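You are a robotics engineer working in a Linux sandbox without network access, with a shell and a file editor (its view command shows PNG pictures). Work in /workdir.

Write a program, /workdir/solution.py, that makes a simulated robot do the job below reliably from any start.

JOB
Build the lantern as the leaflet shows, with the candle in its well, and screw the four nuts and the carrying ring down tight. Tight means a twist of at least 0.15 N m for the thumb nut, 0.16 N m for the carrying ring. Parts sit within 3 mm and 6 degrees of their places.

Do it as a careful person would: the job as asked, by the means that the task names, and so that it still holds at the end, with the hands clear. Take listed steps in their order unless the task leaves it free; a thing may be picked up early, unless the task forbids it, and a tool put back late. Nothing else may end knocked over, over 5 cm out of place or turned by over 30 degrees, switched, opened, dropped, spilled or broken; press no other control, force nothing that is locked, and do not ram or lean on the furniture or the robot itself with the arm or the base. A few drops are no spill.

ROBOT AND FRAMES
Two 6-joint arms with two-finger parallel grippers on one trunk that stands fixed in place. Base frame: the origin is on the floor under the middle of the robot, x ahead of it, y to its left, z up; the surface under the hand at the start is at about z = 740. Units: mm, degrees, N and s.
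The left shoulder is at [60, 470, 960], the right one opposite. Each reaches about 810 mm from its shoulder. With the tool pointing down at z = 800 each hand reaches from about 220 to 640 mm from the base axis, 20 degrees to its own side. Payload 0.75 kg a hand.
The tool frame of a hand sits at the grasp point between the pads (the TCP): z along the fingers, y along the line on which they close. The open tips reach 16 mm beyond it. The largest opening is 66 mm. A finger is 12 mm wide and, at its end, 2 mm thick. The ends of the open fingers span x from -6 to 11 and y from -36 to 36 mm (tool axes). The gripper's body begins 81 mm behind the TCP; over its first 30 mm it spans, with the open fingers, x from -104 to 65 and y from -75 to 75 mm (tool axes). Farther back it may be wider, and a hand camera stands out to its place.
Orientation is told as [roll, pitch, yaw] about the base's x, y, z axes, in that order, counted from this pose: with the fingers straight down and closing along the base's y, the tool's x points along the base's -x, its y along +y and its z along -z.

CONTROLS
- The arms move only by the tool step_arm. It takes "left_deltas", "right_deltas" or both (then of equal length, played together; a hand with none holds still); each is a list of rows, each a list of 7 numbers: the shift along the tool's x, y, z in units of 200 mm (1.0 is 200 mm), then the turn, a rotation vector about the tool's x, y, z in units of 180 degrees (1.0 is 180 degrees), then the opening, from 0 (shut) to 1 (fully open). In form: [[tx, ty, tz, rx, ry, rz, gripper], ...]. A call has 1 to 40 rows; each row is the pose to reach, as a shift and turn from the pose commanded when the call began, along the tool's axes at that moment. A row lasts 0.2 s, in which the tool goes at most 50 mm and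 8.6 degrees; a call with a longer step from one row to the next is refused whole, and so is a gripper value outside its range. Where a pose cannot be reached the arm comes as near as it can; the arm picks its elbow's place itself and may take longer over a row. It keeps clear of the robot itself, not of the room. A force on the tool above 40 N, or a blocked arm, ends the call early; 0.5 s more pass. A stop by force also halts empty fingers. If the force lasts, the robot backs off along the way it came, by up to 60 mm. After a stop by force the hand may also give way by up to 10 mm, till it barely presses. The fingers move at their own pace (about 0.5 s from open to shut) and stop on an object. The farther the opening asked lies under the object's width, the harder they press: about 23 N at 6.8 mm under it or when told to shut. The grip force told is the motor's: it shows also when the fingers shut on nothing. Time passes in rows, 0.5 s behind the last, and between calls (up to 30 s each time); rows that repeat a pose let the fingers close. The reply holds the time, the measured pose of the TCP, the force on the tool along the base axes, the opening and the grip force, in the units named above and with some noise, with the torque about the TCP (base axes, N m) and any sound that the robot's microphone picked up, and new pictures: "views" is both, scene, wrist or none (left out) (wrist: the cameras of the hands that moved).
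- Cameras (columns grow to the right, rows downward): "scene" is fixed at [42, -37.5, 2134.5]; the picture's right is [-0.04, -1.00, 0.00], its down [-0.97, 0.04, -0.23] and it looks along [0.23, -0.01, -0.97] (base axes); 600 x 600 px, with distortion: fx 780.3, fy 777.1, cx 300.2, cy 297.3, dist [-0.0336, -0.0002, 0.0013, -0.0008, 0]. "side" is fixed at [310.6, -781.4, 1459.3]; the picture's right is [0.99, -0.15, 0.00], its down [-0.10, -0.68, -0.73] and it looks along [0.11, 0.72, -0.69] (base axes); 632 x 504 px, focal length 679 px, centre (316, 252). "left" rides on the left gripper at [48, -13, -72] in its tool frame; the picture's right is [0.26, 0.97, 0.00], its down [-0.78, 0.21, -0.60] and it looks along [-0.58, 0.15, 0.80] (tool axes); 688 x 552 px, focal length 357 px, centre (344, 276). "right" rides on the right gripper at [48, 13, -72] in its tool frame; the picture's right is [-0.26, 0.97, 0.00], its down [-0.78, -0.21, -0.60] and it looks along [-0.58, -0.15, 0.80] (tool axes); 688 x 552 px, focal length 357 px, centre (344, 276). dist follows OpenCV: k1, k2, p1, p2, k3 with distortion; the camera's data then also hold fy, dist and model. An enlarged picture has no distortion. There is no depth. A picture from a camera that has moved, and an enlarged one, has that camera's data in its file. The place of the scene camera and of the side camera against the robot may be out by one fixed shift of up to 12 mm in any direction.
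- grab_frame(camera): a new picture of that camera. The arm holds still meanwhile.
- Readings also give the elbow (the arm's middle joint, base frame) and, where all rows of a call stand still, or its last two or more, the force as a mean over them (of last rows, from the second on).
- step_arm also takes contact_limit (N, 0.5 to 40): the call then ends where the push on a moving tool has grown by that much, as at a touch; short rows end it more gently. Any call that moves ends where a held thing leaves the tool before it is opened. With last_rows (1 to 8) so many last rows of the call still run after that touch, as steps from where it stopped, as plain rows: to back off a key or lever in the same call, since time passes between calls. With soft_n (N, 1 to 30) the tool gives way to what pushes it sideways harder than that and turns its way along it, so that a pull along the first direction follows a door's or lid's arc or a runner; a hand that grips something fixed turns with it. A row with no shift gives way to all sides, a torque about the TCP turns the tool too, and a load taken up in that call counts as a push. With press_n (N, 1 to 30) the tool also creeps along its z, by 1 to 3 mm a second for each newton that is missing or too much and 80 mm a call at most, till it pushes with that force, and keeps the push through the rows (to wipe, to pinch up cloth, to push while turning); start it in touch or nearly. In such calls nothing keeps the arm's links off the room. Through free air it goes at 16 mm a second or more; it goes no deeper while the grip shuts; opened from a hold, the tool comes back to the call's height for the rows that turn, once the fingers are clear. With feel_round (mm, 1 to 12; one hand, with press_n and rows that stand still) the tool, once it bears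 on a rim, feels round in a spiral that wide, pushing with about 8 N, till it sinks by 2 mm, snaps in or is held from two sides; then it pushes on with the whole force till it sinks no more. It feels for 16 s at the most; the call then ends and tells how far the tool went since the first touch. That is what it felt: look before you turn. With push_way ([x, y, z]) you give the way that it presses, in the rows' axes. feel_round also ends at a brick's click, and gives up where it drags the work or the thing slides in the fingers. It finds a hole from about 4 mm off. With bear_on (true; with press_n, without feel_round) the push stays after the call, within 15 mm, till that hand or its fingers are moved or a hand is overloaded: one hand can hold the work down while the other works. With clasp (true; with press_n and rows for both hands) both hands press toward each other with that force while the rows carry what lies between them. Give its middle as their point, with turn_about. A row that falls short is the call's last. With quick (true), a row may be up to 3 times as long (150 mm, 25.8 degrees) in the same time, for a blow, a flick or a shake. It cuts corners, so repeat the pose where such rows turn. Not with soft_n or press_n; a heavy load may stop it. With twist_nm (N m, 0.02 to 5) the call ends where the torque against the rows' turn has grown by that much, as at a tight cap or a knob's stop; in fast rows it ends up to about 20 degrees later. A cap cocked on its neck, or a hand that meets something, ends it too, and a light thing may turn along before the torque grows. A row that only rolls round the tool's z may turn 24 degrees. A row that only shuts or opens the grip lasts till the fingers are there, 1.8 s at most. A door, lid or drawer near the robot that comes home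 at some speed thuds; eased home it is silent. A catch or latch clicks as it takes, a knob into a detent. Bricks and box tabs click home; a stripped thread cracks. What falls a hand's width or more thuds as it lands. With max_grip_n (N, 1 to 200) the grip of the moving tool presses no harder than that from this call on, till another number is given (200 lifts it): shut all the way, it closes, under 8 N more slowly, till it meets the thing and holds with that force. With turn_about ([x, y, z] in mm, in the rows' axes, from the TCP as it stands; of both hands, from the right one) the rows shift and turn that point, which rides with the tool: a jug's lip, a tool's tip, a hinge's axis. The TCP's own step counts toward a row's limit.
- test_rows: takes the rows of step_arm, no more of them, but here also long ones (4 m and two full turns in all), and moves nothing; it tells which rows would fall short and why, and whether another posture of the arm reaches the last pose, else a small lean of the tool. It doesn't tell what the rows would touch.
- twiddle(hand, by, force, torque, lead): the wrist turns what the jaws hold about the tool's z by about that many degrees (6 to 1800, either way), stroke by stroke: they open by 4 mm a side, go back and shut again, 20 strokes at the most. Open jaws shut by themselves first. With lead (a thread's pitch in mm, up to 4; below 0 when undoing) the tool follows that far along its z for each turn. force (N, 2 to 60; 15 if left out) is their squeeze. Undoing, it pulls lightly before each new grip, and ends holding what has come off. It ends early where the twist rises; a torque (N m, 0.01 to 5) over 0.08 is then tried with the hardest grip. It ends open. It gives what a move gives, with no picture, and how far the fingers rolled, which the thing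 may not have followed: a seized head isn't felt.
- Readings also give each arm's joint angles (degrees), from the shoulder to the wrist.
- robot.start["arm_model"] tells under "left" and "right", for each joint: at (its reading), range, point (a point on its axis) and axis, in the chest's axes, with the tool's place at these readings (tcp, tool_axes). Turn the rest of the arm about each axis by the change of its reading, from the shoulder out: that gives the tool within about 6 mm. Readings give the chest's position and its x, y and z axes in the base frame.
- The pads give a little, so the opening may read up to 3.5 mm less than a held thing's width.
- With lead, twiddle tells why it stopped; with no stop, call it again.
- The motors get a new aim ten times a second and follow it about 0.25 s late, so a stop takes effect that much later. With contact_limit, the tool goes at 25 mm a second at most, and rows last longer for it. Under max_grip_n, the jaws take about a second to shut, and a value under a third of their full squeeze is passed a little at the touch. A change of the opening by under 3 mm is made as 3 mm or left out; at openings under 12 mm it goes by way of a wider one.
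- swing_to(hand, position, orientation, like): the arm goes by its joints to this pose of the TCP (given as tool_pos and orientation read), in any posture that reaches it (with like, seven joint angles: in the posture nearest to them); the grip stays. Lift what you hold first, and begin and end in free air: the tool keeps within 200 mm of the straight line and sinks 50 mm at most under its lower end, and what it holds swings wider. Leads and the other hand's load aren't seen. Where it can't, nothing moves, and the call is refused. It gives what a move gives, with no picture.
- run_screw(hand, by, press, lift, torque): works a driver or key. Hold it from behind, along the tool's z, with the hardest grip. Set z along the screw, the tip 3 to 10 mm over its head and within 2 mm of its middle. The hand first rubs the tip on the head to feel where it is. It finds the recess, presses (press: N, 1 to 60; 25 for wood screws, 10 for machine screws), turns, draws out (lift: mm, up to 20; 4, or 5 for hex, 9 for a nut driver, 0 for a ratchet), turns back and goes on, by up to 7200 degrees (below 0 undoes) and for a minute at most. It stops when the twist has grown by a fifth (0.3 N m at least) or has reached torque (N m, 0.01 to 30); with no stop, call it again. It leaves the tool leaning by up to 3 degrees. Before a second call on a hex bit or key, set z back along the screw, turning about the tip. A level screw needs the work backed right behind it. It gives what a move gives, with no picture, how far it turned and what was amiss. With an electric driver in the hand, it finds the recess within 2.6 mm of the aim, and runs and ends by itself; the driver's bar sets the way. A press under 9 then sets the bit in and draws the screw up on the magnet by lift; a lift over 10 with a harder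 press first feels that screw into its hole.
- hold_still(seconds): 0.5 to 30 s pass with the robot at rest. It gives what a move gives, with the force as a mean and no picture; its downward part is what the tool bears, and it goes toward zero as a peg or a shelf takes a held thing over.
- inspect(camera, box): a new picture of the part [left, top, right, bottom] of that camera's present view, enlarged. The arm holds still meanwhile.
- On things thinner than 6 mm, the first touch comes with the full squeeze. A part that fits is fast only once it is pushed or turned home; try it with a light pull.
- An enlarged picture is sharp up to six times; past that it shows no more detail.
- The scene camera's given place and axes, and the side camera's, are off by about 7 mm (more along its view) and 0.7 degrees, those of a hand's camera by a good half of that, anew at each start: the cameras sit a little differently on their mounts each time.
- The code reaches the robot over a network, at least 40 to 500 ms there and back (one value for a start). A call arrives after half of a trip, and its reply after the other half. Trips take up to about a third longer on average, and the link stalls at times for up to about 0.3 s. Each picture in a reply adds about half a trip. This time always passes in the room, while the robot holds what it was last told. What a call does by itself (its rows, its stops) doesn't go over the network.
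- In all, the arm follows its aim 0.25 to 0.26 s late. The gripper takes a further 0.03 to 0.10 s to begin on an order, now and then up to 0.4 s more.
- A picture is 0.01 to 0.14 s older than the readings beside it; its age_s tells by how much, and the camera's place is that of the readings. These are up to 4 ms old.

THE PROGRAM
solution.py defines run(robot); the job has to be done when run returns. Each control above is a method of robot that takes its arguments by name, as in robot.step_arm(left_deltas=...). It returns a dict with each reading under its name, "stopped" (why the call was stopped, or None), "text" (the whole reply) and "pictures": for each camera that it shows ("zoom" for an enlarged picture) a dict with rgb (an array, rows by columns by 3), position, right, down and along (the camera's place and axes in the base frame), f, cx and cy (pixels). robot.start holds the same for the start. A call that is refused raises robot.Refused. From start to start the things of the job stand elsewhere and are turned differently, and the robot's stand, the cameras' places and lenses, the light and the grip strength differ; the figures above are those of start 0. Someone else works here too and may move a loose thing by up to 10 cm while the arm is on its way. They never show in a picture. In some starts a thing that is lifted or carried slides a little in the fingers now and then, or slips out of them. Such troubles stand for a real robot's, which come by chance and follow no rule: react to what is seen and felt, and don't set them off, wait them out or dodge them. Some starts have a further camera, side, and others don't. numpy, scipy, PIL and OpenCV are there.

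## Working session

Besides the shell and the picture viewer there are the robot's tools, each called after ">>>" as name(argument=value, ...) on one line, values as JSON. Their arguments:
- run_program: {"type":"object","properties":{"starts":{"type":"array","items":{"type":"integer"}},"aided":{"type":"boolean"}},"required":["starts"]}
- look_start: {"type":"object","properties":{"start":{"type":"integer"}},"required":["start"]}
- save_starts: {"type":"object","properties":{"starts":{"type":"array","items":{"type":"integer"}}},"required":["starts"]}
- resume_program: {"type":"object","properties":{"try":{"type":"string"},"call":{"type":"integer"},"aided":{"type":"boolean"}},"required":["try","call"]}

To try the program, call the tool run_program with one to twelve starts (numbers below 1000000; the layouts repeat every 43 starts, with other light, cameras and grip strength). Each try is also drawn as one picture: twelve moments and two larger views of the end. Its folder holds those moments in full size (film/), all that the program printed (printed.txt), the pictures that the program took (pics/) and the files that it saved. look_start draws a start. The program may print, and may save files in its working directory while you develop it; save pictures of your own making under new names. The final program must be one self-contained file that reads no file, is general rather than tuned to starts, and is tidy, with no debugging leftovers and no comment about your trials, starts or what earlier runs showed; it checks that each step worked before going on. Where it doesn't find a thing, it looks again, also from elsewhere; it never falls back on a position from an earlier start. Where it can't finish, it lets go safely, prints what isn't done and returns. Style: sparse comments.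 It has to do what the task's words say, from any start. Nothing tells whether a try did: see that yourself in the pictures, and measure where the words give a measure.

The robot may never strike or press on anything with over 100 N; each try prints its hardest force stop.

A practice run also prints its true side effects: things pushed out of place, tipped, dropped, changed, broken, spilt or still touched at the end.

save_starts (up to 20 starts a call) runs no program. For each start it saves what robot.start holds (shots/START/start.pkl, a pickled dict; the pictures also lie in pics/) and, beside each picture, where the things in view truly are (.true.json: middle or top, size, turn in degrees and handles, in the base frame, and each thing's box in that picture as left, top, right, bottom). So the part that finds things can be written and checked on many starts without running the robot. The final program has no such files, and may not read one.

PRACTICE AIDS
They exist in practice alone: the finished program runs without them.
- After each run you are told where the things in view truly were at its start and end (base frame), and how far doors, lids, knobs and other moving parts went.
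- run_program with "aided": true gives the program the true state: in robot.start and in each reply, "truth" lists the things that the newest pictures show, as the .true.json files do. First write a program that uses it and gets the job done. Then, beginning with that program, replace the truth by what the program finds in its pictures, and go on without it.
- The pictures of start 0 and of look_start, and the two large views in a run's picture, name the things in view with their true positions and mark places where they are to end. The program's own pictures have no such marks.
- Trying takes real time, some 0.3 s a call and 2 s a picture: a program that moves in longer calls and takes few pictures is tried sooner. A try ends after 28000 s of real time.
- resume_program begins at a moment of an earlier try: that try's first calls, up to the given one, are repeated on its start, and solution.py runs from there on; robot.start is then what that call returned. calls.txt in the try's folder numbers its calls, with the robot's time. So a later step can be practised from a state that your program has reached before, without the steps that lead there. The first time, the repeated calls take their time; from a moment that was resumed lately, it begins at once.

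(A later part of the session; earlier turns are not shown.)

>>> run_program(starts=[34,35,37,39], aided=true)

```text
start 34: the program ran to its end; ended at 1098 s after 611 calls; force stops 0; side effects: none; picture: runs/036_start34/film.png
truly, at the start (base frame, mm): lantern base middle [481.0, -28.0, 819.0], turned 78.0 degrees; grooved corner post middle [460.0, -180.0, 810.0], turned -90.0 degrees; lantern pane middle [380.0, 150.0, 803.0], turned -90.0 degrees; grooved corner post middle [530.0, -180.0, 810.0], turned 0.0 degrees; lantern pane middle [430.0, 150.0, 803.0], turned -90.0 degrees; grooved corner post middle [460.0, -250.0, 810.0], turned 0.0 degrees; lantern pane middle [480.0, 150.0, 803.0], turned -90.0 degrees; grooved corner post middle [530.0, -250.0, 810.0], turned 90.0 degrees; lantern pane middle [530.0, 150.0, 803.0], turned -90.0 degrees; flameless pillar candle middle [254.0, 139.0, 778.0], turned 98.0 degrees; lantern roof middle [424.0, -374.0, 774.0], turned -87.0 degrees; copper cowl middle [328.0, 0.0, 748.0], turned -126.0 degrees; thumb nut middle [253.0, -196.0, 746.0], turned -155.0 degrees; thumb nut middle [622.0, -317.0, 746.0], turned 5.0 degrees; thumb nut middle [260.0, -127.0, 746.0], turned -11.0 degrees; thumb nut middle [369.0, -200.0, 746.0], turned 134.0 degrees
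truly, at the end (base frame, mm): lantern base middle [297.0, -9.0, 819.0], turned 93.0 degrees; grooved corner post middle [244.0, 38.0, 819.0], turned -87.0 degrees; lantern pane middle [380.0, 150.0, 803.0], turned -90.0 degrees; grooved corner post middle [250.0, -62.0, 819.0], turned 3.0 degrees; lantern pane middle [430.0, 150.0, 803.0], turned -90.0 degrees; grooved corner post middle [344.0, 44.0, 819.0], turned -87.0 degrees; lantern pane middle [480.0, 150.0, 803.0], turned -90.0 degrees; grooved corner post middle [350.0, -56.0, 819.0], turned 92.0 degrees; lantern pane middle [530.0, 150.0, 803.0], turned -90.0 degrees; flameless pillar candle middle [259.0, 146.0, 762.0], turned 120.0 degrees; lantern roof middle [424.0, -374.0, 774.0], turned -87.0 degrees; copper cowl middle [308.0, -206.0, 748.0], turned -125.0 degrees; thumb nut middle [253.0, -196.0, 746.0], turned -155.0 degrees; thumb nut middle [622.0, -317.0, 746.0], turned 5.0 degrees; thumb nut middle [260.0, -127.0, 746.0], turned -11.0 degrees; thumb nut middle [369.0, -200.0, 746.0], turned 134.0 degrees
base slip
#78 t124 trouble in move_base: the base did not arrive
drop post [ 452. -246.  930.]
#112 t199 trouble in install: the post is not in the fingers
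drop post [326. -16. 932.]
#132 t238 trouble in install: the post is not in the fingers
drop post [ 525. -254.  832.]
#188 t354 trouble in install: the post is not in the fingers
#228 t428 trouble in install: the post has moved
#266 t499 trouble in install: the post has moved
#362 t642 trouble in lower: the post did not go home
drop candle [278.  57. 917.]
#413 t744 trouble in install: the candle is not in the fingers
#488 t874 trouble in set_down: the arm was stopped on its way
#583 t1017 trouble in ferry: the candle cannot be brought to its place
#590 t1038 trouble in ferry: the candle cannot be brought to its place
#597 t1058 trouble in ferry: the candle cannot be brought to its place
#604 t1078 trouble in ferry: the candle cannot be brought to its place
#611 t1098 trouble in ferry: the candle cannot be brought to its place
stopped

start 35: the program ran to its end; ended at 577 s after 270 calls; force stops 0; side effects: none; picture: runs/036_start35/film.png
truly, at the start (base frame, mm): lantern base middle [487.0, 12.0, 819.0], turned -109.0 degrees; grooved corner post middle [510.0, -130.0, 810.0], turned -90.0 degrees; lantern pane middle [430.0, 200.0, 803.0], turned -90.0 degrees; grooved corner post middle [580.0, -130.0, 810.0], turned 0.0 degrees; lantern pane middle [480.0, 200.0, 803.0], turned -90.0 degrees; grooved corner post middle [510.0, -200.0, 810.0], turned 0.0 degrees; lantern pane middle [530.0, 200.0, 803.0], turned -90.0 degrees; grooved corner post middle [580.0, -200.0, 810.0], turned 90.0 degrees; lantern pane middle [580.0, 200.0, 803.0], turned -90.0 degrees; flameless pillar candle middle [300.0, 78.0, 778.0], turned 128.0 degrees; lantern roof middle [587.0, -324.0, 774.0], turned 123.0 degrees; copper cowl middle [397.0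, 317.0, 748.0], turned -119.0 degrees; thumb nut middle [311.0, -255.0, 746.0], turned -144.0 degrees; thumb nut middle [351.0, -124.0, 746.0], turned 1.0 degrees; thumb nut middle [348.0, 148.0, 746.0], turned -120.0 degrees; thumb nut middle [273.0, -10.0, 746.0], turned -19.0 degrees
truly, at the end (base frame, mm): lantern base middle [319.0, 13.0, 819.0], turned -91.0 degrees; grooved corner post middle [431.0, -183.0, 751.0], turned 155.0 degrees; lantern pane middle [430.0, 200.0, 803.0], turned -90.0 degrees; grooved corner post middle [268.0, -36.0, 819.0], turned -1.0 degrees; lantern pane middle [480.0, 200.0, 803.0], turned -90.0 degrees; grooved corner post middle [289.0, -126.0, 751.0], turned -107.0 degrees; lantern pane middle [530.0, 200.0, 803.0], turned -90.0 degrees; grooved corner post middle [491.0, -278.0, 759.0], turned 158.0 degrees; lantern pane middle [580.0, 200.0, 803.0], turned -90.0 degrees; flameless pillar candle middle [301.0, -171.0, 778.0], turned 98.0 degrees; lantern roof middle [587.0, -324.0, 774.0], turned 123.0 degrees; copper cowl middle [397.0, 317.0, 748.0], turned -119.0 degrees; thumb nut middle [311.0, -255.0, 746.0], turned -144.0 degrees; thumb nut middle [352.0, -123.0, 746.0], turned -1.0 degrees; thumb nut middle [348.0, 148.0, 746.0], turned -120.0 degrees; thumb nut middle [399.0, -251.0, 746.0], turned -50.0 degrees
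base slip
#97 t143 trouble in move_base: the base did not arrive
drop post [ 490. -102.  918.]
#132 t219 trouble in install: the post is not in the fingers
drop post [ 510. -135.  914.]
#154 t259 trouble in install: the post is not in the fingers
drop post [ 578. -208.  870.]
#174 t301 trouble in install: the post is not in the fingers
#186 t329 trouble in ferry: the post has moved
#221 t395 trouble in ferry: the post has moved
#221 t395 trouble in ferry: the post cannot be brought to its place
#228 t421 trouble in ferry: the post cannot be brought to its place
#235 t447 trouble in ferry: the post cannot be brought to its place
#242 t473 trouble in ferry: the post cannot be brought to its place
#249 t499 trouble in ferry: the post cannot be brought to its place
#256 t525 trouble in ferry: the post cannot be brought to its place
#263 t551 trouble in ferry: the post cannot be brought to its place
#270 t577 trouble in ferry: the post cannot be brought to its place
stopped

start 37: the program ran to its end; ended at 749 s after 390 calls; force stops 0; side effects: none; picture: runs/036_start37/film.png
truly, at the start (base frame, mm): lantern base middle [512.0, -22.0, 819.0], turned 74.0 degrees; grooved corner post middle [460.0, -180.0, 810.0], turned -90.0 degrees; lantern pane middle [380.0, 150.0, 803.0], turned -90.0 degrees; grooved corner post middle [530.0, -180.0, 810.0], turned 0.0 degrees; lantern pane middle [430.0, 150.0, 803.0], turned -90.0 degrees; grooved corner post middle [460.0, -250.0, 810.0], turned 0.0 degrees; lantern pane middle [480.0, 150.0, 803.0], turned -90.0 degrees; grooved corner post middle [530.0, -250.0, 810.0], turned 90.0 degrees; lantern pane middle [530.0, 150.0, 803.0], turned -90.0 degrees; flameless pillar candle middle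 [249.0, -8.0, 778.0], turned 146.0 degrees; lantern roof middle [426.0, -373.0, 774.0], turned -96.0 degrees; copper cowl middle [382.0, 303.0, 748.0], turned -98.0 degrees; thumb nut middle [358.0, -43.0, 746.0], turned -54.0 degrees; thumb nut middle [659.0, -314.0, 746.0], turned -177.0 degrees; thumb nut middle [390.0, 43.0, 746.0], turned -21.0 degrees; thumb nut middle [312.0, -338.0, 746.0], turned 22.0 degrees
truly, at the end (base frame, mm): lantern base middle [280.0, -7.0, 819.0], turned 86.0 degrees; grooved corner post middle [405.0, -191.0, 758.0], turned -117.0 degrees; lantern pane middle [380.0, 150.0, 803.0], turned -90.0 degrees; grooved corner post middle [227.0, -54.0, 819.0], turned -5.0 degrees; lantern pane middle [430.0, 150.0, 803.0], turned -90.0 degrees; grooved corner post middle [333.0, 39.0, 819.0], turned -93.0 degrees; lantern pane middle [480.0, 150.0, 803.0], turned -90.0 degrees; grooved corner post middle [234.0, 46.0, 819.0], turned -93.0 degrees; lantern pane middle [530.0, 150.0, 803.0], turned -90.0 degrees; flameless pillar candle middle [337.0, -256.0, 778.0], turned 115.0 degrees; lantern roof middle [426.0, -373.0, 774.0], turned -96.0 degrees; copper cowl middle [382.0, 303.0, 748.0], turned -98.0 degrees; thumb nut middle [329.0, -160.0, 746.0], turned -50.0 degrees; thumb nut middle [659.0, -314.0, 746.0], turned -177.0 degrees; thumb nut middle [390.0, 43.0, 746.0], turned -21.0 degrees; thumb nut middle [312.0, -338.0, 746.0], turned 22.0 degrees
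base slip
#96 t158 trouble in move_base: the base did not arrive
drop post [ 424. -172.  931.]
#134 t242 trouble in install: the post is not in the fingers
drop post [409. -98. 930.]
#154 t282 trouble in install: the post is not in the fingers
drop post [ 501. -178.  933.]
#176 t331 trouble in install: the post is not in the fingers
#194 t385 trouble in install: the post has moved
#287 t553 trouble in install: the post has moved
#361 t664 trouble in lower: the post did not go home
#365 t670 trouble in free_hands: the post is not where it was
#375 t697 trouble in ferry: the post has moved
#377 t702 trouble in ferry: the post has moved
#377 t702 trouble in ferry: the post cannot be brought to its place
#388 t743 trouble in ferry: the post has moved
#390 t748 trouble in ferry: the post has moved
#390 t748 trouble in ferry: the post cannot be brought to its place
stopped

start 39: the program ran to its end; ended at 955 s after 475 calls; force stops 1, the hardest at 40 N; side effects: none; picture: runs/036_start39/film.png
truly, at the start (base frame, mm): lantern base middle [467.0, 83.0, 819.0], turned 103.0 degrees; grooved corner post middle [410.0, -80.0, 810.0], turned -90.0 degrees; lantern pane middle [330.0, 250.0, 803.0], turned -90.0 degrees; grooved corner post middle [480.0, -80.0, 810.0], turned 0.0 degrees; lantern pane middle [380.0, 250.0, 803.0], turned -90.0 degrees; grooved corner post middle [410.0, -150.0, 810.0], turned 0.0 degrees; lantern pane middle [430.0, 250.0, 803.0], turned -90.0 degrees; grooved corner post middle [480.0, -150.0, 810.0], turned 90.0 degrees; lantern pane middle [480.0, 250.0, 803.0], turned -90.0 degrees; flameless pillar candle middle [238.0, 182.0, 778.0], turned 124.0 degrees; lantern roof middle [286.0, -276.0,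 774.0], turned -178.0 degrees; copper cowl middle [246.0, 333.0, 748.0], turned 26.0 degrees; thumb nut middle [245.0, -131.0, 746.0], turned 171.0 degrees; thumb nut middle [184.0, 32.0, 746.0], turned -135.0 degrees; thumb nut middle [544.0, -44.0, 746.0], turned -112.0 degrees; thumb nut middle [217.0, 97.0, 746.0], turned 153.0 degrees
truly, at the end (base frame, mm): lantern base middle [267.0, 24.0, 819.0], turned 91.0 degrees; grooved corner post middle [217.0, 74.0, 819.0], turned -89.0 degrees; lantern pane middle [334.0, 249.0, 803.0], turned -90.0 degrees; grooved corner post middle [218.0, -26.0, 819.0], turned 0.0 degrees; lantern pane middle [380.0, 250.0, 803.0], turned -90.0 degrees; grooved corner post middle [317.0, 75.0, 819.0], turned -90.0 degrees; lantern pane middle [430.0, 250.0, 803.0], turned -90.0 degrees; grooved corner post middle [318.0, -25.0, 819.0], turned 180.0 degrees; lantern pane middle [480.0, 250.0, 803.0], turned -90.0 degrees; flameless pillar candle middle [364.0, 101.0, 762.0], turned 24.0 degrees; lantern roof middle [286.0, -276.0, 774.0], turned -178.0 degrees; copper cowl middle [246.0, 333.0, 748.0], turned 26.0 degrees; thumb nut middle [245.0, -131.0, 746.0], turned 171.0 degrees; thumb nut middle [392.0, -238.0, 746.0], turned 145.0 degrees; thumb nut middle [544.0, -44.0, 746.0], turned -112.0 degrees; thumb nut middle [284.0, -150.0, 746.0], turned 123.0 degrees
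base slip
#100 t169 trouble in move_base: the base did not arrive
drop post [376.   7. 919.]
#134 t249 trouble in install: the post is not in the fingers
drop post [410. -76. 912.]
#156 t302 trouble in install: the post is not in the fingers
#169 t329 trouble in install: the post has moved
drop post [ 476. -150.  869.]
#230 t441 trouble in install: the post is not in the fingers
#243 t478 trouble in install: the post has moved
#318 t621 trouble in ferry: the post has moved
#349 t672 trouble in install: the post has moved
drop candle [241. 172. 909.]
#383 t747 trouble in install: the candle is not in the fingers
#394 t768 trouble in ferry: the candle cannot be brought to its place
#451 t890 trouble in install: the arm was stopped on its way
#461 t910 trouble in ferry: the candle cannot be brought to its place
#468 t932 trouble in ferry: the candle cannot be brought to its place
#475 t954 trouble in ferry: the candle cannot be brought to its place
stopped
```

```bash
cd /workdir; ls runs | grep 036; W=220 dev/lg 036_start34 188 700 | grep -v "^[0-9]* > \(search\|free_hands\|recover\)" | grep -v "IDENTIFY.*False" | head -150
```

```text
036_start34
036_start35
036_start37
036_start39
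188 TROUBLE the post is not in the fingers
192 > install post
192 DISCOVER post False [334,-59,968]
192 DISCOVER post False [317,337,800]
192 DISCOVER post False [338,-17,895]
192 DISCOVER post False [348,183,800]
217 LOOK r v218 base:0.89/366 roof:0.98/49
217 DISCOVER post False [334,-59,968]
217 DISCOVER post False [665,-344,751] post:0.42/40!
219 LOOK r v220 base:0.87/389
219 DISCOVER post False [334,-59,968]
219 DISCOVER post False [323,281,751]
222 LOOK l v223 base:0.92/244 roof:0.84/256
222 DISCOVER post False [334,-59,968]
222 IDENTIFY post True [538,-266,800] lean 0 v223 post:0.82/157 true [530,-250,810] z750.0 y52 t0
222 DISCOVER post True [538,-266,800] post:0.82/157
222 > examine post
225 LOOK r v226 roof:0.92/88
225 IDENTIFY post True [528,-252,810] lean 0 v226 post:0.88/132 true [530,-250,810] z750.0 y52 t0
225 PLAN post right cost 1.2 tilt 12/12 camz 0.21 w22 spot [0,0,62] to [236,-60,759]
227 LOOK r v228 roof:0.99/210 post:0.87/76 | at [527.4,-252.1,810.2] y-38 true [530,-250,810] z750.0 y52 t0
227 GROOVES changed
227 TROUBLE the post has moved
227 > install post
227 PLAN post right cost 1.3 tilt 0/0 camz 0.00 w22 spot [0,0,78] to [336,-60,759]
229 LOOK r v230 post:0.89/105 | at [527.4,-252.2,810.2] y53 true [530,-250,810] z750.0 y52 t0
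235 LOOK r v236 base:0.91/230 post:0.90/103 | miss [-0.1,-3.9,147,-1.5,0.6,-1.1] true [341,-58,966] z905.0 y90 t2 B[288,-8,819] y90 t0
235 > enter right post post
240 LOOK r v241 base:0.92/224 post:0.84/103 | miss [0.6,-1.3,138.6,0.1,0.5,-0.4] true [340,-57,957] z897.0 y91 t1 B[288,-8,819] y90 t0
242 LOOK r v243 base:0.89/232 post:0.86/103 | miss [1.8,1,151,0.5,0.8,-0.3] true [338,-55,970] z909.0 y91 t1 B[288,-8,819] y90 t0
247 LOOK r v248 base:0.91/217 post:0.82/103 | miss [-0.7,0.7,135.9,0.2,1.2,-0.4] true [339,-57,954] z894.0 y91 t1 B[289,-8,819] y90 t0
249 LOOK r v250 base:0.93/215 post:0.84/105 | miss [-0.1,-0.3,128.8,0.4,1.3,0.9] true [340,-57,948] z887.0 y91 t1 B[289,-8,819] y90 t0
249 > lower right post post 
251 LOOK r v252 base:0.87/139(s19) post:0.91/95 | miss [-0.1,-0.3,13.4,0.2,0.4,-2.7] true [344,-57,832] z772.0 y90 t0 B[292,-10,819] y93 t0
253 LOOK r v254 base:0.96/137 post:0.86/91 | miss [-0.9,-0.5,6.4,-0.6,0.7,-0.8] true [346,-55,825] z765.0 y93 t1 B[293,-9,819] y94 t0
258 LOOK r v259 rack:0.44/32! base:0.90/140 post:0.90/83(s18) | miss [-0.4,0.4,0.1,0.5,0.1,-1.1] true [348,-56,819] z759.0 y93 t0 B[294,-9,819] y94 t0
262 LOOK r v263 base:0.83/185 post:0.95/86 | miss [-0.7,0.4,0.4,0,0.2,-1.3] true [347,-56,819] z759.0 y93 t0
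262 CHECKPOINT 263 t484.6 post
262 > install post
262 PLAN post left cost 2.9 tilt 12/12 camz -0.21 w22 spot [0,0,78] to [239,36,759]
265 LOOK l v266 base+:0.88/199 roof:0.93/243 post:0.69/129 | at [332.3,-14.9,824.8] y5 true [336,-13,824] z764.0 y-86 t0
265 GROOVES changed
265 TROUBLE the post has moved
265 > install post
265 PLAN post left cost 1.4 tilt 12/12 camz -0.21 w22 spot [0,0,62] to [237,36,759]
267 LOOK l v268 base+:0.91/199 roof:0.95/243 post:0.91/105 | at [332.2,-14.8,824.9] y-85 true [336,-13,824] z764.0 y-86 t0
273 LOOK l v274 base+:0.86/286 post:0.80/102 | miss [-1.8,1.1,147.3,-0.2,0.3,0.1] true [242,39,966] z906.0 y-86 t0 B[294,-9,819] y94 t0
273 > enter left post post
278 LOOK l v279 base+:0.87/278 post:0.82/101 | miss [-0.6,0,136.5,0.3,0.5,-0.6] true [240,37,955] z895.0 y-87 t1 B[294,-9,819] y94 t0
280 LOOK l v281 base+:0.86/273 post:0.83/101 | miss [-0.6,-0.3,132.4,0.1,0.3,0.1] true [240,38,951] z891.0 y-86 t0 B[294,-9,819] y94 t0
280 > lower left post post 
282 LOOK l v283 base+:0.87/161 post:0.85/87 | miss [0.6,0.6,12.1,0,0.2,0.1] true [241,36,831] z771.0 y-86 t0 B[294,-10,819] y94 t0
284 LOOK l v285 base+:0.88/162 post:0.77/88 | miss [-0.6,0.7,6.6,0.6,0.8,0.8] true [240,36,826] z765.0 y-85 t1 B[294,-10,819] y94 t0
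289 LOOK l v290 base+:0.88/164 post:0.79/84 | miss [0.3,0.2,0.1,-0,0.1,1] true [241,36,819] z759.0 y-85 t0 B[295,-10,819] y94 t0
293 LOOK l v294 base+:0.87/253 roof:0.91/197 post:0.94/86 | miss [0.1,-0.4,0.7,0,-0.2,0.6] true [241,36,819] z759.0 y-85 t0
293 CHECKPOINT 294 t543.1 post
293 > install post
293 PLAN post right cost 1.4 tilt 0/0 camz 0.00 w22 spot [0,0,62] to [245,-65,759]
296 LOOK r v297 roof:1.00/53 post:0.94/105 | at [526.8,-182.6,810] y-0 true [530,-180,810] z750.0 y0 t0
302 LOOK r v303 roof:0.98/116 base+:0.93/329 post:0.70/103 | miss [1.7,1.2,145.7,0,-2.7,0.2] true [247,-63,964] z904.0 y4 t3 B[295,-10,819] y94 t0
302 > enter right post post
306 LOOK r v307 roof:0.99/102 base+:0.93/296 post:0.74/102 | miss [-0.2,-0.3,133.5,-0.4,0,-0.1] true [248,-64,952] z892.0 y4 t1 B[295,-11,819] y94 t0
306 > lower right post post 
308 LOOK r v309 base+:0.90/177 post:0.80/90 | miss [0.2,-0,10.7,-0.1,0.3,-0.3] true [249,-64,830] z769.0 y4 t0 B[294,-10,819] y94 t0
310 LOOK r v311 base+:0.88/165 post:0.82/90 | miss [-0.8,-0.4,5.8,-0.6,0.2,0.2] true [248,-64,824] z764.0 y5 t1 B[295,-10,819] y94 t0
315 LOOK r v316 base+:0.89/151 post:0.78/83 | miss [-0.4,-0.1,0.7,-0.3,0.1,0.2] true [248,-64,819] z759.0 y5 t0 B[295,-10,819] y94 t0
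319 LOOK r v320 base+:0.94/357 roof:1.00/37 post:0.98/86 | miss [-0.1,-0,0.9,0,-0.2,0] true [249,-64,819] z759.0 y4 t0
319 CHECKPOINT 320 t595.8 post
319 > install post
319 > ferry post
319 PLAN post right cost 8.8 tilt 35/55 camz -0.82 w22 spot [-0,-2,73] to [527,-183,750]
321 LOOK r v322 base+:0.82/78 post:1.00/79 | at [361.8,-115.2,750.9] y84 true [365,-113,751] z740.0 y84 t90
327 LOOK r v328 base+:0.88/134 board:0.00/0! post:0.97/60 | at [527.2,-183.2,849.8] y179 true [530,-180,850] z790.0 y-90 t179
327 > peek right post post
329 LOOK r v330 base+:0.89/392
331 > enter right post post
333 LOOK r v334 base+:0.90/148 board:0.00/0! post:0.97/60 | at [528.2,-184.8,829.5] y180 true [531,-182,830] z770.0 y-89 t179
333 > lower right post post 
335 LOOK r v336 base+:0.87/134 board:0.00/0! post:0.93/61 | at [530.3,-182.8,827.4] y179 true [533,-180,828] z767.0 y-90 t177
337 LOOK r v338 base+:0.88/125 board:0.00/0! post:0.95/57 | at [532.2,-181.5,827.1] y179 true [535,-179,828] z767.0 y-90 t177
339 LOOK r v340 base+:0.90/118 board:0.00/0! post:0.93/58 | at [533.5,-181.5,827.2] y179 true [537,-179,828] z768.0 y-90 t178
341 LOOK r v342 base+:0.89/124 board:0.00/0! post:0.90/60 | at [533,-183,827.6] y179 true [536,-180,828] z768.0 y-90 t180
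343 LOOK r v344 base+:0.88/127 board:0.00/0! post:0.97/60 | at [532.9,-183.1,827.7] y179 true [536,-180,828] z768.0 y-90 t180
345 LOOK r v346 base+:0.87/126 board:0.00/0! post:0.95/60 | at [533,-182.7,827.7] y179 true [536,-180,828] z768.0 y-90 t180
347 LOOK r v348 base+:0.86/128 board:0.00/0! post:0.90/60 | at [532.5,-183.3,827.7] y179 true [535,-180,828] z768.0 y-90 t179
349 LOOK r v350 base+:0.88/129 board:0.00/0! post:0.90/60 | at [532.6,-183.1,827.7] y179 true [535,-180,828] z768.0 y-89 t180
351 LOOK r v352 base+:0.89/128 board:0.00/0! post:0.92/60 | at [533.1,-182.9,827.7] y179 true [536,-180,828] z768.0 y-89 t180
353 LOOK r v354 base+:0.89/123 board:0.00/0! post:0.92/60 | at [533.4,-182.2,827.6] y179 true [536,-179,828] z768.0 y-90 t179
355 LOOK r v356 base+:0.88/121 board:0.00/0! post:0.97/59 | at [533,-182.2,827.6] y179 true [536,-179,828] z768.0 y-90 t180
357 LOOK r v358 base+:0.85/118 board:0.00/0! post:0.90/59 | at [532.7,-182.9,827.7] y179 true [535,-180,828] z768.0 y-89 t179
359 LOOK r v360 base+:0.82/114 board:0.00/0! post:0.93/59 | at [532.9,-182.8,827.5] y179 true [536,-180,828] z768.0 y-90 t180
361 LOOK r v362 base+:0.81/115 board:0.00/0! post:0.86/59 | at [532.8,-183.1,827.7] y179 true [536,-180,828] z768.0 y-89 t179
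361 TROUBLE the post did not go home
361 > put_back right post
363 > set_down right post 
365 LOOK r v366 post:0.90/59 | at [591.6,-277.4,824.3] y31 true [596,-275,825] z765.0 y122 t180
371 LOOK r v372 post:0.79/33 | at [588.9,-280,800] y30 true [592,-277,800] z740.0 y121 t180
373 > install post
373 PLAN post right cost 3.4 tilt 12/12 camz -0.21 w22 spot [0,0,62] to [338,41,759]
376 LOOK r v377 roof:0.97/143 post:0.91/129 | at [589.2,-280.1,800] y30 true [592,-277,800] z740.0 y121 t180
382 LOOK r v383 base+:0.93/176 post:0.74/125 | miss [0.3,-1.3,142.6,1.5,-0.7,1.5] true [341,46,961] z901.0 y-85 t178 B[295,-10,819] y94 t0
382 > enter right post post
385 LOOK r v386 base+:0.96/174 post:0.79/126 | miss [0.3,0.6,135.7,-0,0.3,-0.4] true [340,42,954] z894.0 y-86 t180 B[294,-10,819] y94 t0
387 LOOK r v388 base+:0.91/188 post:0.72/126 | miss [-0.5,0.3,132.3,-0.5,0.6,0.7] true [341,42,951] z891.0 y-86 t179 B[295,-11,819] y94 t0
387 > lower right post post 
389 LOOK r v390 base+:0.86/108 post:0.79/118 | miss [-0.2,0.8,11.5,-0,-0.1,0] true [341,42,830] z770.0 y-87 t180 B[295,-11,819] y94 t0
391 LOOK r v392 base+:0.84/104 post:0.75/118 | miss [-0.7,0.5,5.3,-0,0.6,0] true [341,43,824] z764.0 y-86 t179 B[295,-10,819] y94 t0
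396 LOOK r v397 base+:0.83/109 post:0.80/109 | miss [-0.2,0.8,0.5,0.4,-0.1,0.5] true [344,44,819] z759.0 y-86 t180 B[297,-9,819] y93 t0
400 LOOK r v401 base+:0.86/143 post:0.96/112 | miss [0.2,1.1,0.8,0.2,-0,-0] true [344,44,819] z759.0 y-87 t180
400 CHECKPOINT 401 t716.9 post
400 > install candle
400 PLAN candle left cost 1.4 tilt 0/0 camz -0.00 w44 spot [0,0,42] to [294,-11,759]
403 LOOK l v404 base+:0.90/88 candle:0.96/84 | at [251.5,137,778] y-0 true [254,139,778] z740.0 y98 t0
410 CHAOS drop candle [278.  57. 917.] lean 0.4311610236573314
411 ! heard: thud
413 TROUBLE the candle is not in the fingers
418 > install candle
418 DISCOVER candle False [276,85,761]
418 IDENTIFY candle True [274,130,761] lean 90 v423 candle:0.90/49 true [277,131,762] z738.0 y4 t90
418 DISCOVER candle True [274,130,761] candle:0.90/49
418 > examine candle
424 LOOK l v425 base+:0.87/494 roof:0.94/200
424 IDENTIFY candle True [276,114,761] lean 90 v425 candle:0.88/66 true [277,131,762] z738.0 y4 t90
424 > ferry candle
424 PLAN candle left cost 2.5 tilt 16/16 camz 0.28 w44 spot [-0,-8,42] to [275,195,761]
426 LOOK l v427 base+:0.92/64 candle:0.92/48 | at [275.5,114.5,762.4] y3 true [277,131,762] z738.0 y4 t90
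431 > set_down left candle 
432 LOOK l v433 candle:0.86/42 | at [243,176.2,784.7] y-60 true [258,185,785] z760.0 y-57 t90
438 LOOK l v439 candle:0.96/46 | at [240.3,176.6,762.1] y-60 true [255,186,762] z735.0 y-60 t90
438 CHECKPOINT 439 t795.8 candle
438 > install candle
438 > ferry candle
438 PLAN candle left cost 1.2 tilt 17/16 camz -0.28 w44 spot [-0,-8,42] to [287,159,761]
440 LOOK l v441 base+:1.00/18 candle:0.83/47 | at [240.5,177,761.7] y-60 true [255,186,762] z735.0 y-60 t90
445 > set_down left candle 
446 LOOK l v447 base+:1.00/16 candle:0.76/59 | at [253.2,140.8,785.6] y-58 true [268,150,785] z758.0 y-57 t90
452 LOOK l v453 base+:1.00/38 candle:0.67/49 | at [257.3,135.4,761.7] y-60 true [272,144,762] z737.0 y-60 t90
452 CHECKPOINT 453 t820.5 candle
452 > install candle
452 > ferry candle
452 PLAN candle left cost 1.0 tilt 16/16 camz -0.28 w44 spot [-0,-8,42] to [287,147,761]
454 LOOK l v455 base+:0.97/71 candle:0.75/48 | at [257.4,135.5,761.7] y-60 true [272,144,762] z737.0 y-60 t90
459 > set_down left candle 
460 LOOK l v461 base+:1.00/21 candle:0.76/59 | at [253.5,129.8,785.3] y-60 true [268,139,785] z760.0 y-55 t89
466 LOOK l v467 base+:0.95/64 candle:0.72/47 | at [255.6,126.3,761.3] y-60 true [271,135,762] z737.0 y-60 t90
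466 CHECKPOINT 467 t840.6 candle
466 > install candle
466 > ferry candle
466 PLAN candle left cost 1.0 tilt 17/16 camz -0.28 w44 spot [-0,-8,42] to [275,159,761]
468 LOOK l v469 base+:0.97/71 candle:0.71/49 | at [255.4,126.3,761.3] y-60 true [271,135,762] z737.0 y-60 t90
```

```bash
cd /workdir; dev/mv 036_start34 3 0.8 377 297 425 427 439 483; W=200 dev/lg 036_start35 174 240 | grep -v "^[0-9]* > \(search\|free_hands\|recover\)" | grep -v "IDENTIFY.*False" | head -50;  W=200 dev/lg 036_start37 285 400 | grep -v "^[0-9]* > \(search\|free_hands\|recover\)" | grep -v "IDENTIFY.*False" | head -80
```

```text
174 TROUBLE the post is not in the fingers
178 > install post
178 DISCOVER post False [270,-37,964]
178 IDENTIFY post True [493,-285,751] lean 90 v182 post:0.79/121 true [491,-278,759] z740.0 y158 t95
178 DISCOVER post True [493,-285,751] post:0.79/121
178 > examine post
183 LOOK r v184 base:0.88/24 roof:0.81/209
183 IDENTIFY post True [491,-282,751] lean 90 v184 post:0.70/79 true [491,-278,759] z740.0 y158 t95
183 > ferry post post 
183 PLAN post right cost 10.8 tilt 25/65 camz 0.91 w22 spot [-0,-3,99] to [511,-204,750]
185 LOOK r v186 roof:0.97/60 post:0.62/129 | at [490.9,-281.9,759.1] y-7 true [491,-278,759] z740.0 y158 t95
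185 GROOVES changed
185 TROUBLE the post has moved
185 > install post
185 PLAN post right cost 3.1 tilt 22/22 camz 0.37 w22 spot [0,0,62] to [271,-38,759]
187 LOOK r v188 base:0.94/84 roof:1.00/56 post:0.91/58 | at [581.1,-134.5,809.9] y-0 true [580,-130,810] z750.0 y0 t0
193 LOOK r v194 base:0.88/203 post:0.84/58 | miss [3.5,-0.2,149.1,0.2,-4.2,0.3] true [269,-35,968] z907.0 y0 t4 B[320,15,819] y-90 t0
193 > enter right post post
197 LOOK r v198 base:0.91/196 post:0.88/58 | miss [-1.1,1.5,138.3,-0.4,-0.2,-0.1] true [268,-33,957] z897.0 y-1 t1 B[320,15,819] y-90 t0
199 LOOK r v200 base:0.89/199 post:0.90/58 | miss [-1.9,-0.4,150.4,-0.8,-0,-0.1] true [268,-34,969] z909.0 y-1 t1 B[320,15,819] y-90 t0
204 LOOK r v205 base:0.92/197 post:0.78/58 | miss [-0.2,-0.8,137.7,0.8,-0.6,-0.6] true [269,-36,957] z896.0 y-1 t1 B[320,15,819] y-90 t0
206 LOOK r v207 base:0.91/194 post:0.79/58 | miss [0.3,-0.3,134,0.4,-0.9,-0] true [269,-36,953] z893.0 y0 t1 B[320,15,819] y-90 t0
208 LOOK r v209 base:0.93/193 post:0.84/58 | miss [-0.1,-1,130.8,0,-0.8,-0.1] true [269,-36,950] z890.0 y0 t1 B[320,14,819] y-90 t0
208 > lower right post post 
210 LOOK r v211 base:0.98/121 post:0.84/51 | miss [0.4,0.7,10.6,0.2,-0.4,-0.1] true [269,-35,829] z769.0 y0 t0 B[320,15,819] y-90 t0
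212 LOOK r v213 base:0.97/108 post:0.82/50 | miss [0.8,0.7,2.3,0.2,0,1.1] true [268,-36,821] z761.0 y0 t0 B[319,13,819] y-91 t0
214 LOOK r v215 base:0.96/113 post:0.90/49 | miss [0.5,0.3,-0.1,0.2,-0.5,-0.1] true [268,-36,819] z759.0 y-1 t0 B[319,13,819] y-91 t0
218 LOOK r v219 base:0.93/180 post:0.96/53 | miss [2.1,0.6,0.6,0.4,-1.2,-0.1] true [268,-36,819] z759.0 y-1 t0
218 CHECKPOINT 219 t384.5 post
218 > install post
218 > ferry post
218 PLAN post right cost 21.1 tilt 16/106 camz -0.96 w22 spot [0,3,101] to [374,-328,740]
220 LOOK r v221 base+:0.86/66 post:0.97/29 | at [290.7,-129.1,751.7] y72 true [289,-126,751] z740.0 y-107 t90
220 GROOVES changed
220 TROUBLE the post has moved
220 > install post
220 > ferry post
220 TROUBLE the post cannot be brought to its place
222 > install post
222 IDENTIFY post True [290,-129,751] lean 90 v226 post:0.86/144 true [289,-126,751] z740.0 y-107 t90
222 DISCOVER post True [290,-129,751] post:0.86/144
222 > examine post
227 LOOK r v228 base+:0.89/383 roof:0.95/41
227 IDENTIFY post True [289,-128,751] lean 90 v228 post:1.00/79 true [289,-126,751] z740.0 y-107 t90
227 > ferry post
227 TROUBLE the post cannot be brought to its place
229 > install post
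229 IDENTIFY post True [290,-129,751] lean 90 v233 post:0.85/144 true [289,-126,751] z740.0 y-107 t90
229 DISCOVER post True [290,-129,751] post:0.85/144
229 > examine post
286 LOOK r v287 base+:0.87/358 roof:0.99/175 post:0.90/129 | at [466.9,-242.3,810.2] y2 true [459,-250,810] z750.0 y-179 t180
286 GROOVES changed
286 TROUBLE the post has moved
286 > install post
286 PLAN post right cost 2.2 tilt 12/12 camz -0.21 w22 spot [0,0,62] to [334,38,759]
288 LOOK r v289 roof:0.99/144 post:0.95/129(s21) | at [466.7,-241.4,810.6] y91 true [459,-250,810] z750.0 y-179 t180
294 LOOK r v295 base+:0.94/147 post:0.75/125 | miss [-1.5,-3.1,148.6,-0.3,0.4,1.5] true [330,33,967] z907.0 y-94 t180 B[275,-15,819] y86 t0
294 > enter right post post
299 LOOK r v300 base+:0.94/161 post:0.75/126 | miss [-0.5,-0.6,132.8,0.5,-0.1,-0.1] true [330,32,951] z891.0 y-95 t179 B[275,-15,819] y86 t0
299 > lower right post post 
301 LOOK r v302 base+:0.93/84(s29) post:0.73/117 | miss [-0.6,0.2,14.1,0.5,0.1,-0.3] true [331,36,833] z773.0 y-96 t180 B[276,-10,819] y85 t0
303 LOOK r v304 base+:0.84/86(s16) post:0.73/117 | miss [-0,0.1,5.3,-0,-0.3,-0.6] true [333,39,824] z764.0 y-94 t180 B[280,-8,819] y87 t0
308 LOOK r v309 base+:0.83/82 post:0.82/112 | miss [0.4,0.5,0.6,0.2,0.2,0.5] true [333,40,819] z759.0 y-93 t180 B[280,-7,819] y86 t0
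312 LOOK r v313 base+:0.95/88 post:0.91/113 | miss [0.9,1.8,1.1,0.4,-0.2,-0.1] true [333,39,819] z759.0 y-93 t180
312 CHECKPOINT 313 t602.9 post
312 > install post
312 > ferry post
312 PLAN post right cost 9.5 tilt 25/65 camz -0.91 w22 spot [-0,-3,74] to [467,-242,750]
314 LOOK r v315 base+:1.00/36 post:1.00/67 | at [302.2,-111,751.3] y78 true [296,-118,751] z740.0 y77 t90
320 LOOK r v321 roof:0.99/90 board:0.00/0! post:0.95/55 | at [465.1,-238.1,846.6] y0 true [457,-247,847] z787.0 y89 t179
320 > peek right post post
322 LOOK r v323 roof:0.99/142
324 LOOK r v325 roof:0.97/143
326 > enter right post post
330 LOOK r v331 base+:0.98/117 roof:0.99/117 board:0.00/0! post:0.85/55 | at [468.7,-240.1,832.5] y1 true [461,-249,833] z772.0 y90 t179
332 LOOK r v333 base+:0.97/125 roof:0.97/125 board:0.00/0! post:0.87/55 | at [468.4,-240.2,828.9] y1 true [461,-248,829] z769.0 y90 t179
332 > lower right post post 
334 LOOK r v335 base+:0.98/127 roof:0.96/128 board:0.00/0! post:0.91/55 | at [468.4,-239.8,827.8] y1 true [461,-248,828] z768.0 y90 t180
336 LOOK r v337 base+:0.98/126 roof:0.97/126 board:0.00/0! post:0.91/55 | at [468.4,-239.2,828] y1 true [460,-248,828] z768.0 y90 t180
338 LOOK r v339 base+:0.98/126 roof:0.98/126 board:0.00/0! post:0.89/55 | at [468.4,-239.3,828] y1 true [461,-248,828] z768.0 y90 t180
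340 LOOK r v341 base+:0.98/126 roof:0.98/126 board:0.00/0! post:0.96/55 | at [468.4,-239.2,827.9] y1 true [461,-248,828] z768.0 y90 t180
342 LOOK r v343 base+:0.99/126 roof:0.99/126 board:0.00/0! post:0.89/55 | at [468.5,-239.2,827.9] y1 true [461,-248,828] z768.0 y90 t180
344 LOOK r v345 base+:0.99/126 roof:0.98/126 board:0.00/0! post:0.91/55 | at [468.5,-239.1,827.9] y1 true [461,-248,828] z768.0 y90 t180
346 LOOK r v347 base+:0.98/125 roof:0.98/125 board:0.00/0! post:0.91/55 | at [468.6,-239.1,827.9] y1 true [461,-248,828] z768.0 y90 t180
348 LOOK r v349 base+:0.98/125 roof:0.98/125 board:0.00/0! post:0.93/55 | at [468.6,-239.1,827.9] y1 true [461,-248,828] z768.0 y90 t180
350 LOOK r v351 base+:0.98/125 roof:0.97/125 board:0.00/0! post:0.93/55 | at [468.6,-239.2,828] y1 true [461,-248,828] z768.0 y90 t180
352 LOOK r v353 base+:0.97/126 roof:0.96/126 board:0.00/0! post:0.91/55 | at [468.5,-239.4,827.9] y1 true [461,-248,828] z768.0 y90 t180
354 LOOK r v355 base+:0.98/126 roof:0.98/126 board:0.00/0! post:0.93/55 | at [468.5,-239.3,828] y1 true [461,-248,828] z768.0 y90 t180
356 LOOK r v357 base+:0.98/126 roof:0.98/126 board:0.00/0! post:0.89/55 | at [468.5,-239.4,828] y1 true [461,-248,828] z768.0 y90 t180
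358 LOOK r v359 base+:0.98/126 roof:0.98/126 board:0.00/0! post:0.91/55 | at [468.6,-239.3,828] y1 true [461,-248,828] z768.0 y90 t180
360 LOOK r v361 base+:0.98/126 roof:0.97/126 board:0.00/0! post:0.91/55 | at [468.6,-239.3,828] y1 true [461,-248,828] z768.0 y90 t180
360 TROUBLE the post did not go home
364 LOOK r v365 base+:0.62/105 roof:1.00/49 post:0.23/35! | at [471,-239.2,828.4] y1 true [405,-191,758] z740.0 y-117 t84
364 DISCOVER post False [468,-242,810]
364 DISCOVER post False [586,-489,800]
364 TROUBLE the post is not where it was
366 > install post
366 IDENTIFY post True [419,-189,751] lean 90 v371 post:0.63/93 true [405,-191,758] z740.0 y-117 t84
366 DISCOVER post True [419,-189,751] post:0.63/93
366 > examine post
372 LOOK r v373 base+:0.96/499 base+:0.95/116 roof:0.97/239
372 IDENTIFY post True [413,-184,751] lean 90 v373 post:0.77/115 true [405,-191,758] z740.0 y-117 t84
372 > ferry post
372 PLAN post right cost 9.1 tilt 25/65 camz 0.91 w22 spot [0,3,74] to [538,-241,750]
374 LOOK r v375 roof:0.90/145 post:0.93/69 | at [412.6,-183.9,758.7] y41 true [405,-191,758] z740.0 y-117 t84
374 TROUBLE the post has moved
374 > install post
374 > ferry post
374 PLAN post right cost 9.9 tilt 40/45 camz -0.71 w22 spot [-0,-2,58] to [468,-242,750]
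376 LOOK r v377 roof:1.00/20 post:0.73/79 | at [412.4,-183.4,758.9] y22 true [405,-191,758] z740.0 y-117 t84
376 GROOVES changed
376 TROUBLE the post has moved
376 > install post
376 > ferry post
376 TROUBLE the post cannot be brought to its place
378 > install post
378 DISCOVER post False [337,-223,800]
378 IDENTIFY post True [419,-189,751] lean 90 v384 post:0.65/97 true [405,-191,758] z740.0 y-117 t84
378 DISCOVER post True [419,-189,751] post:0.65/97
378 > examine post
385 LOOK r v386 base+:0.97/112 roof:0.98/247
385 IDENTIFY post True [413,-184,751] lean 90 v386 post:0.82/115 true [405,-191,758] z740.0 y-117 t84
385 > ferry post
385 PLAN post right cost 9.1 tilt 25/65 camz 0.91 w22 spot [0,3,74] to [538,-241,750]
387 LOOK r v388 roof:0.85/153 post:1.00/60 | at [412.7,-184.1,758.6] y41 true [405,-191,758] z740.0 y-117 t84
387 TROUBLE the post has moved
387 > install post
387 > ferry post
387 PLAN post right cost 9.9 tilt 40/45 camz -0.71 w22 spot [-0,-2,58] to [468,-242,750]
389 LOOK r v390 roof:1.00/17 post:0.70/79 | at [412.5,-183.6,758.7] y22 true [405,-191,758] z740.0 y-117 t84
```

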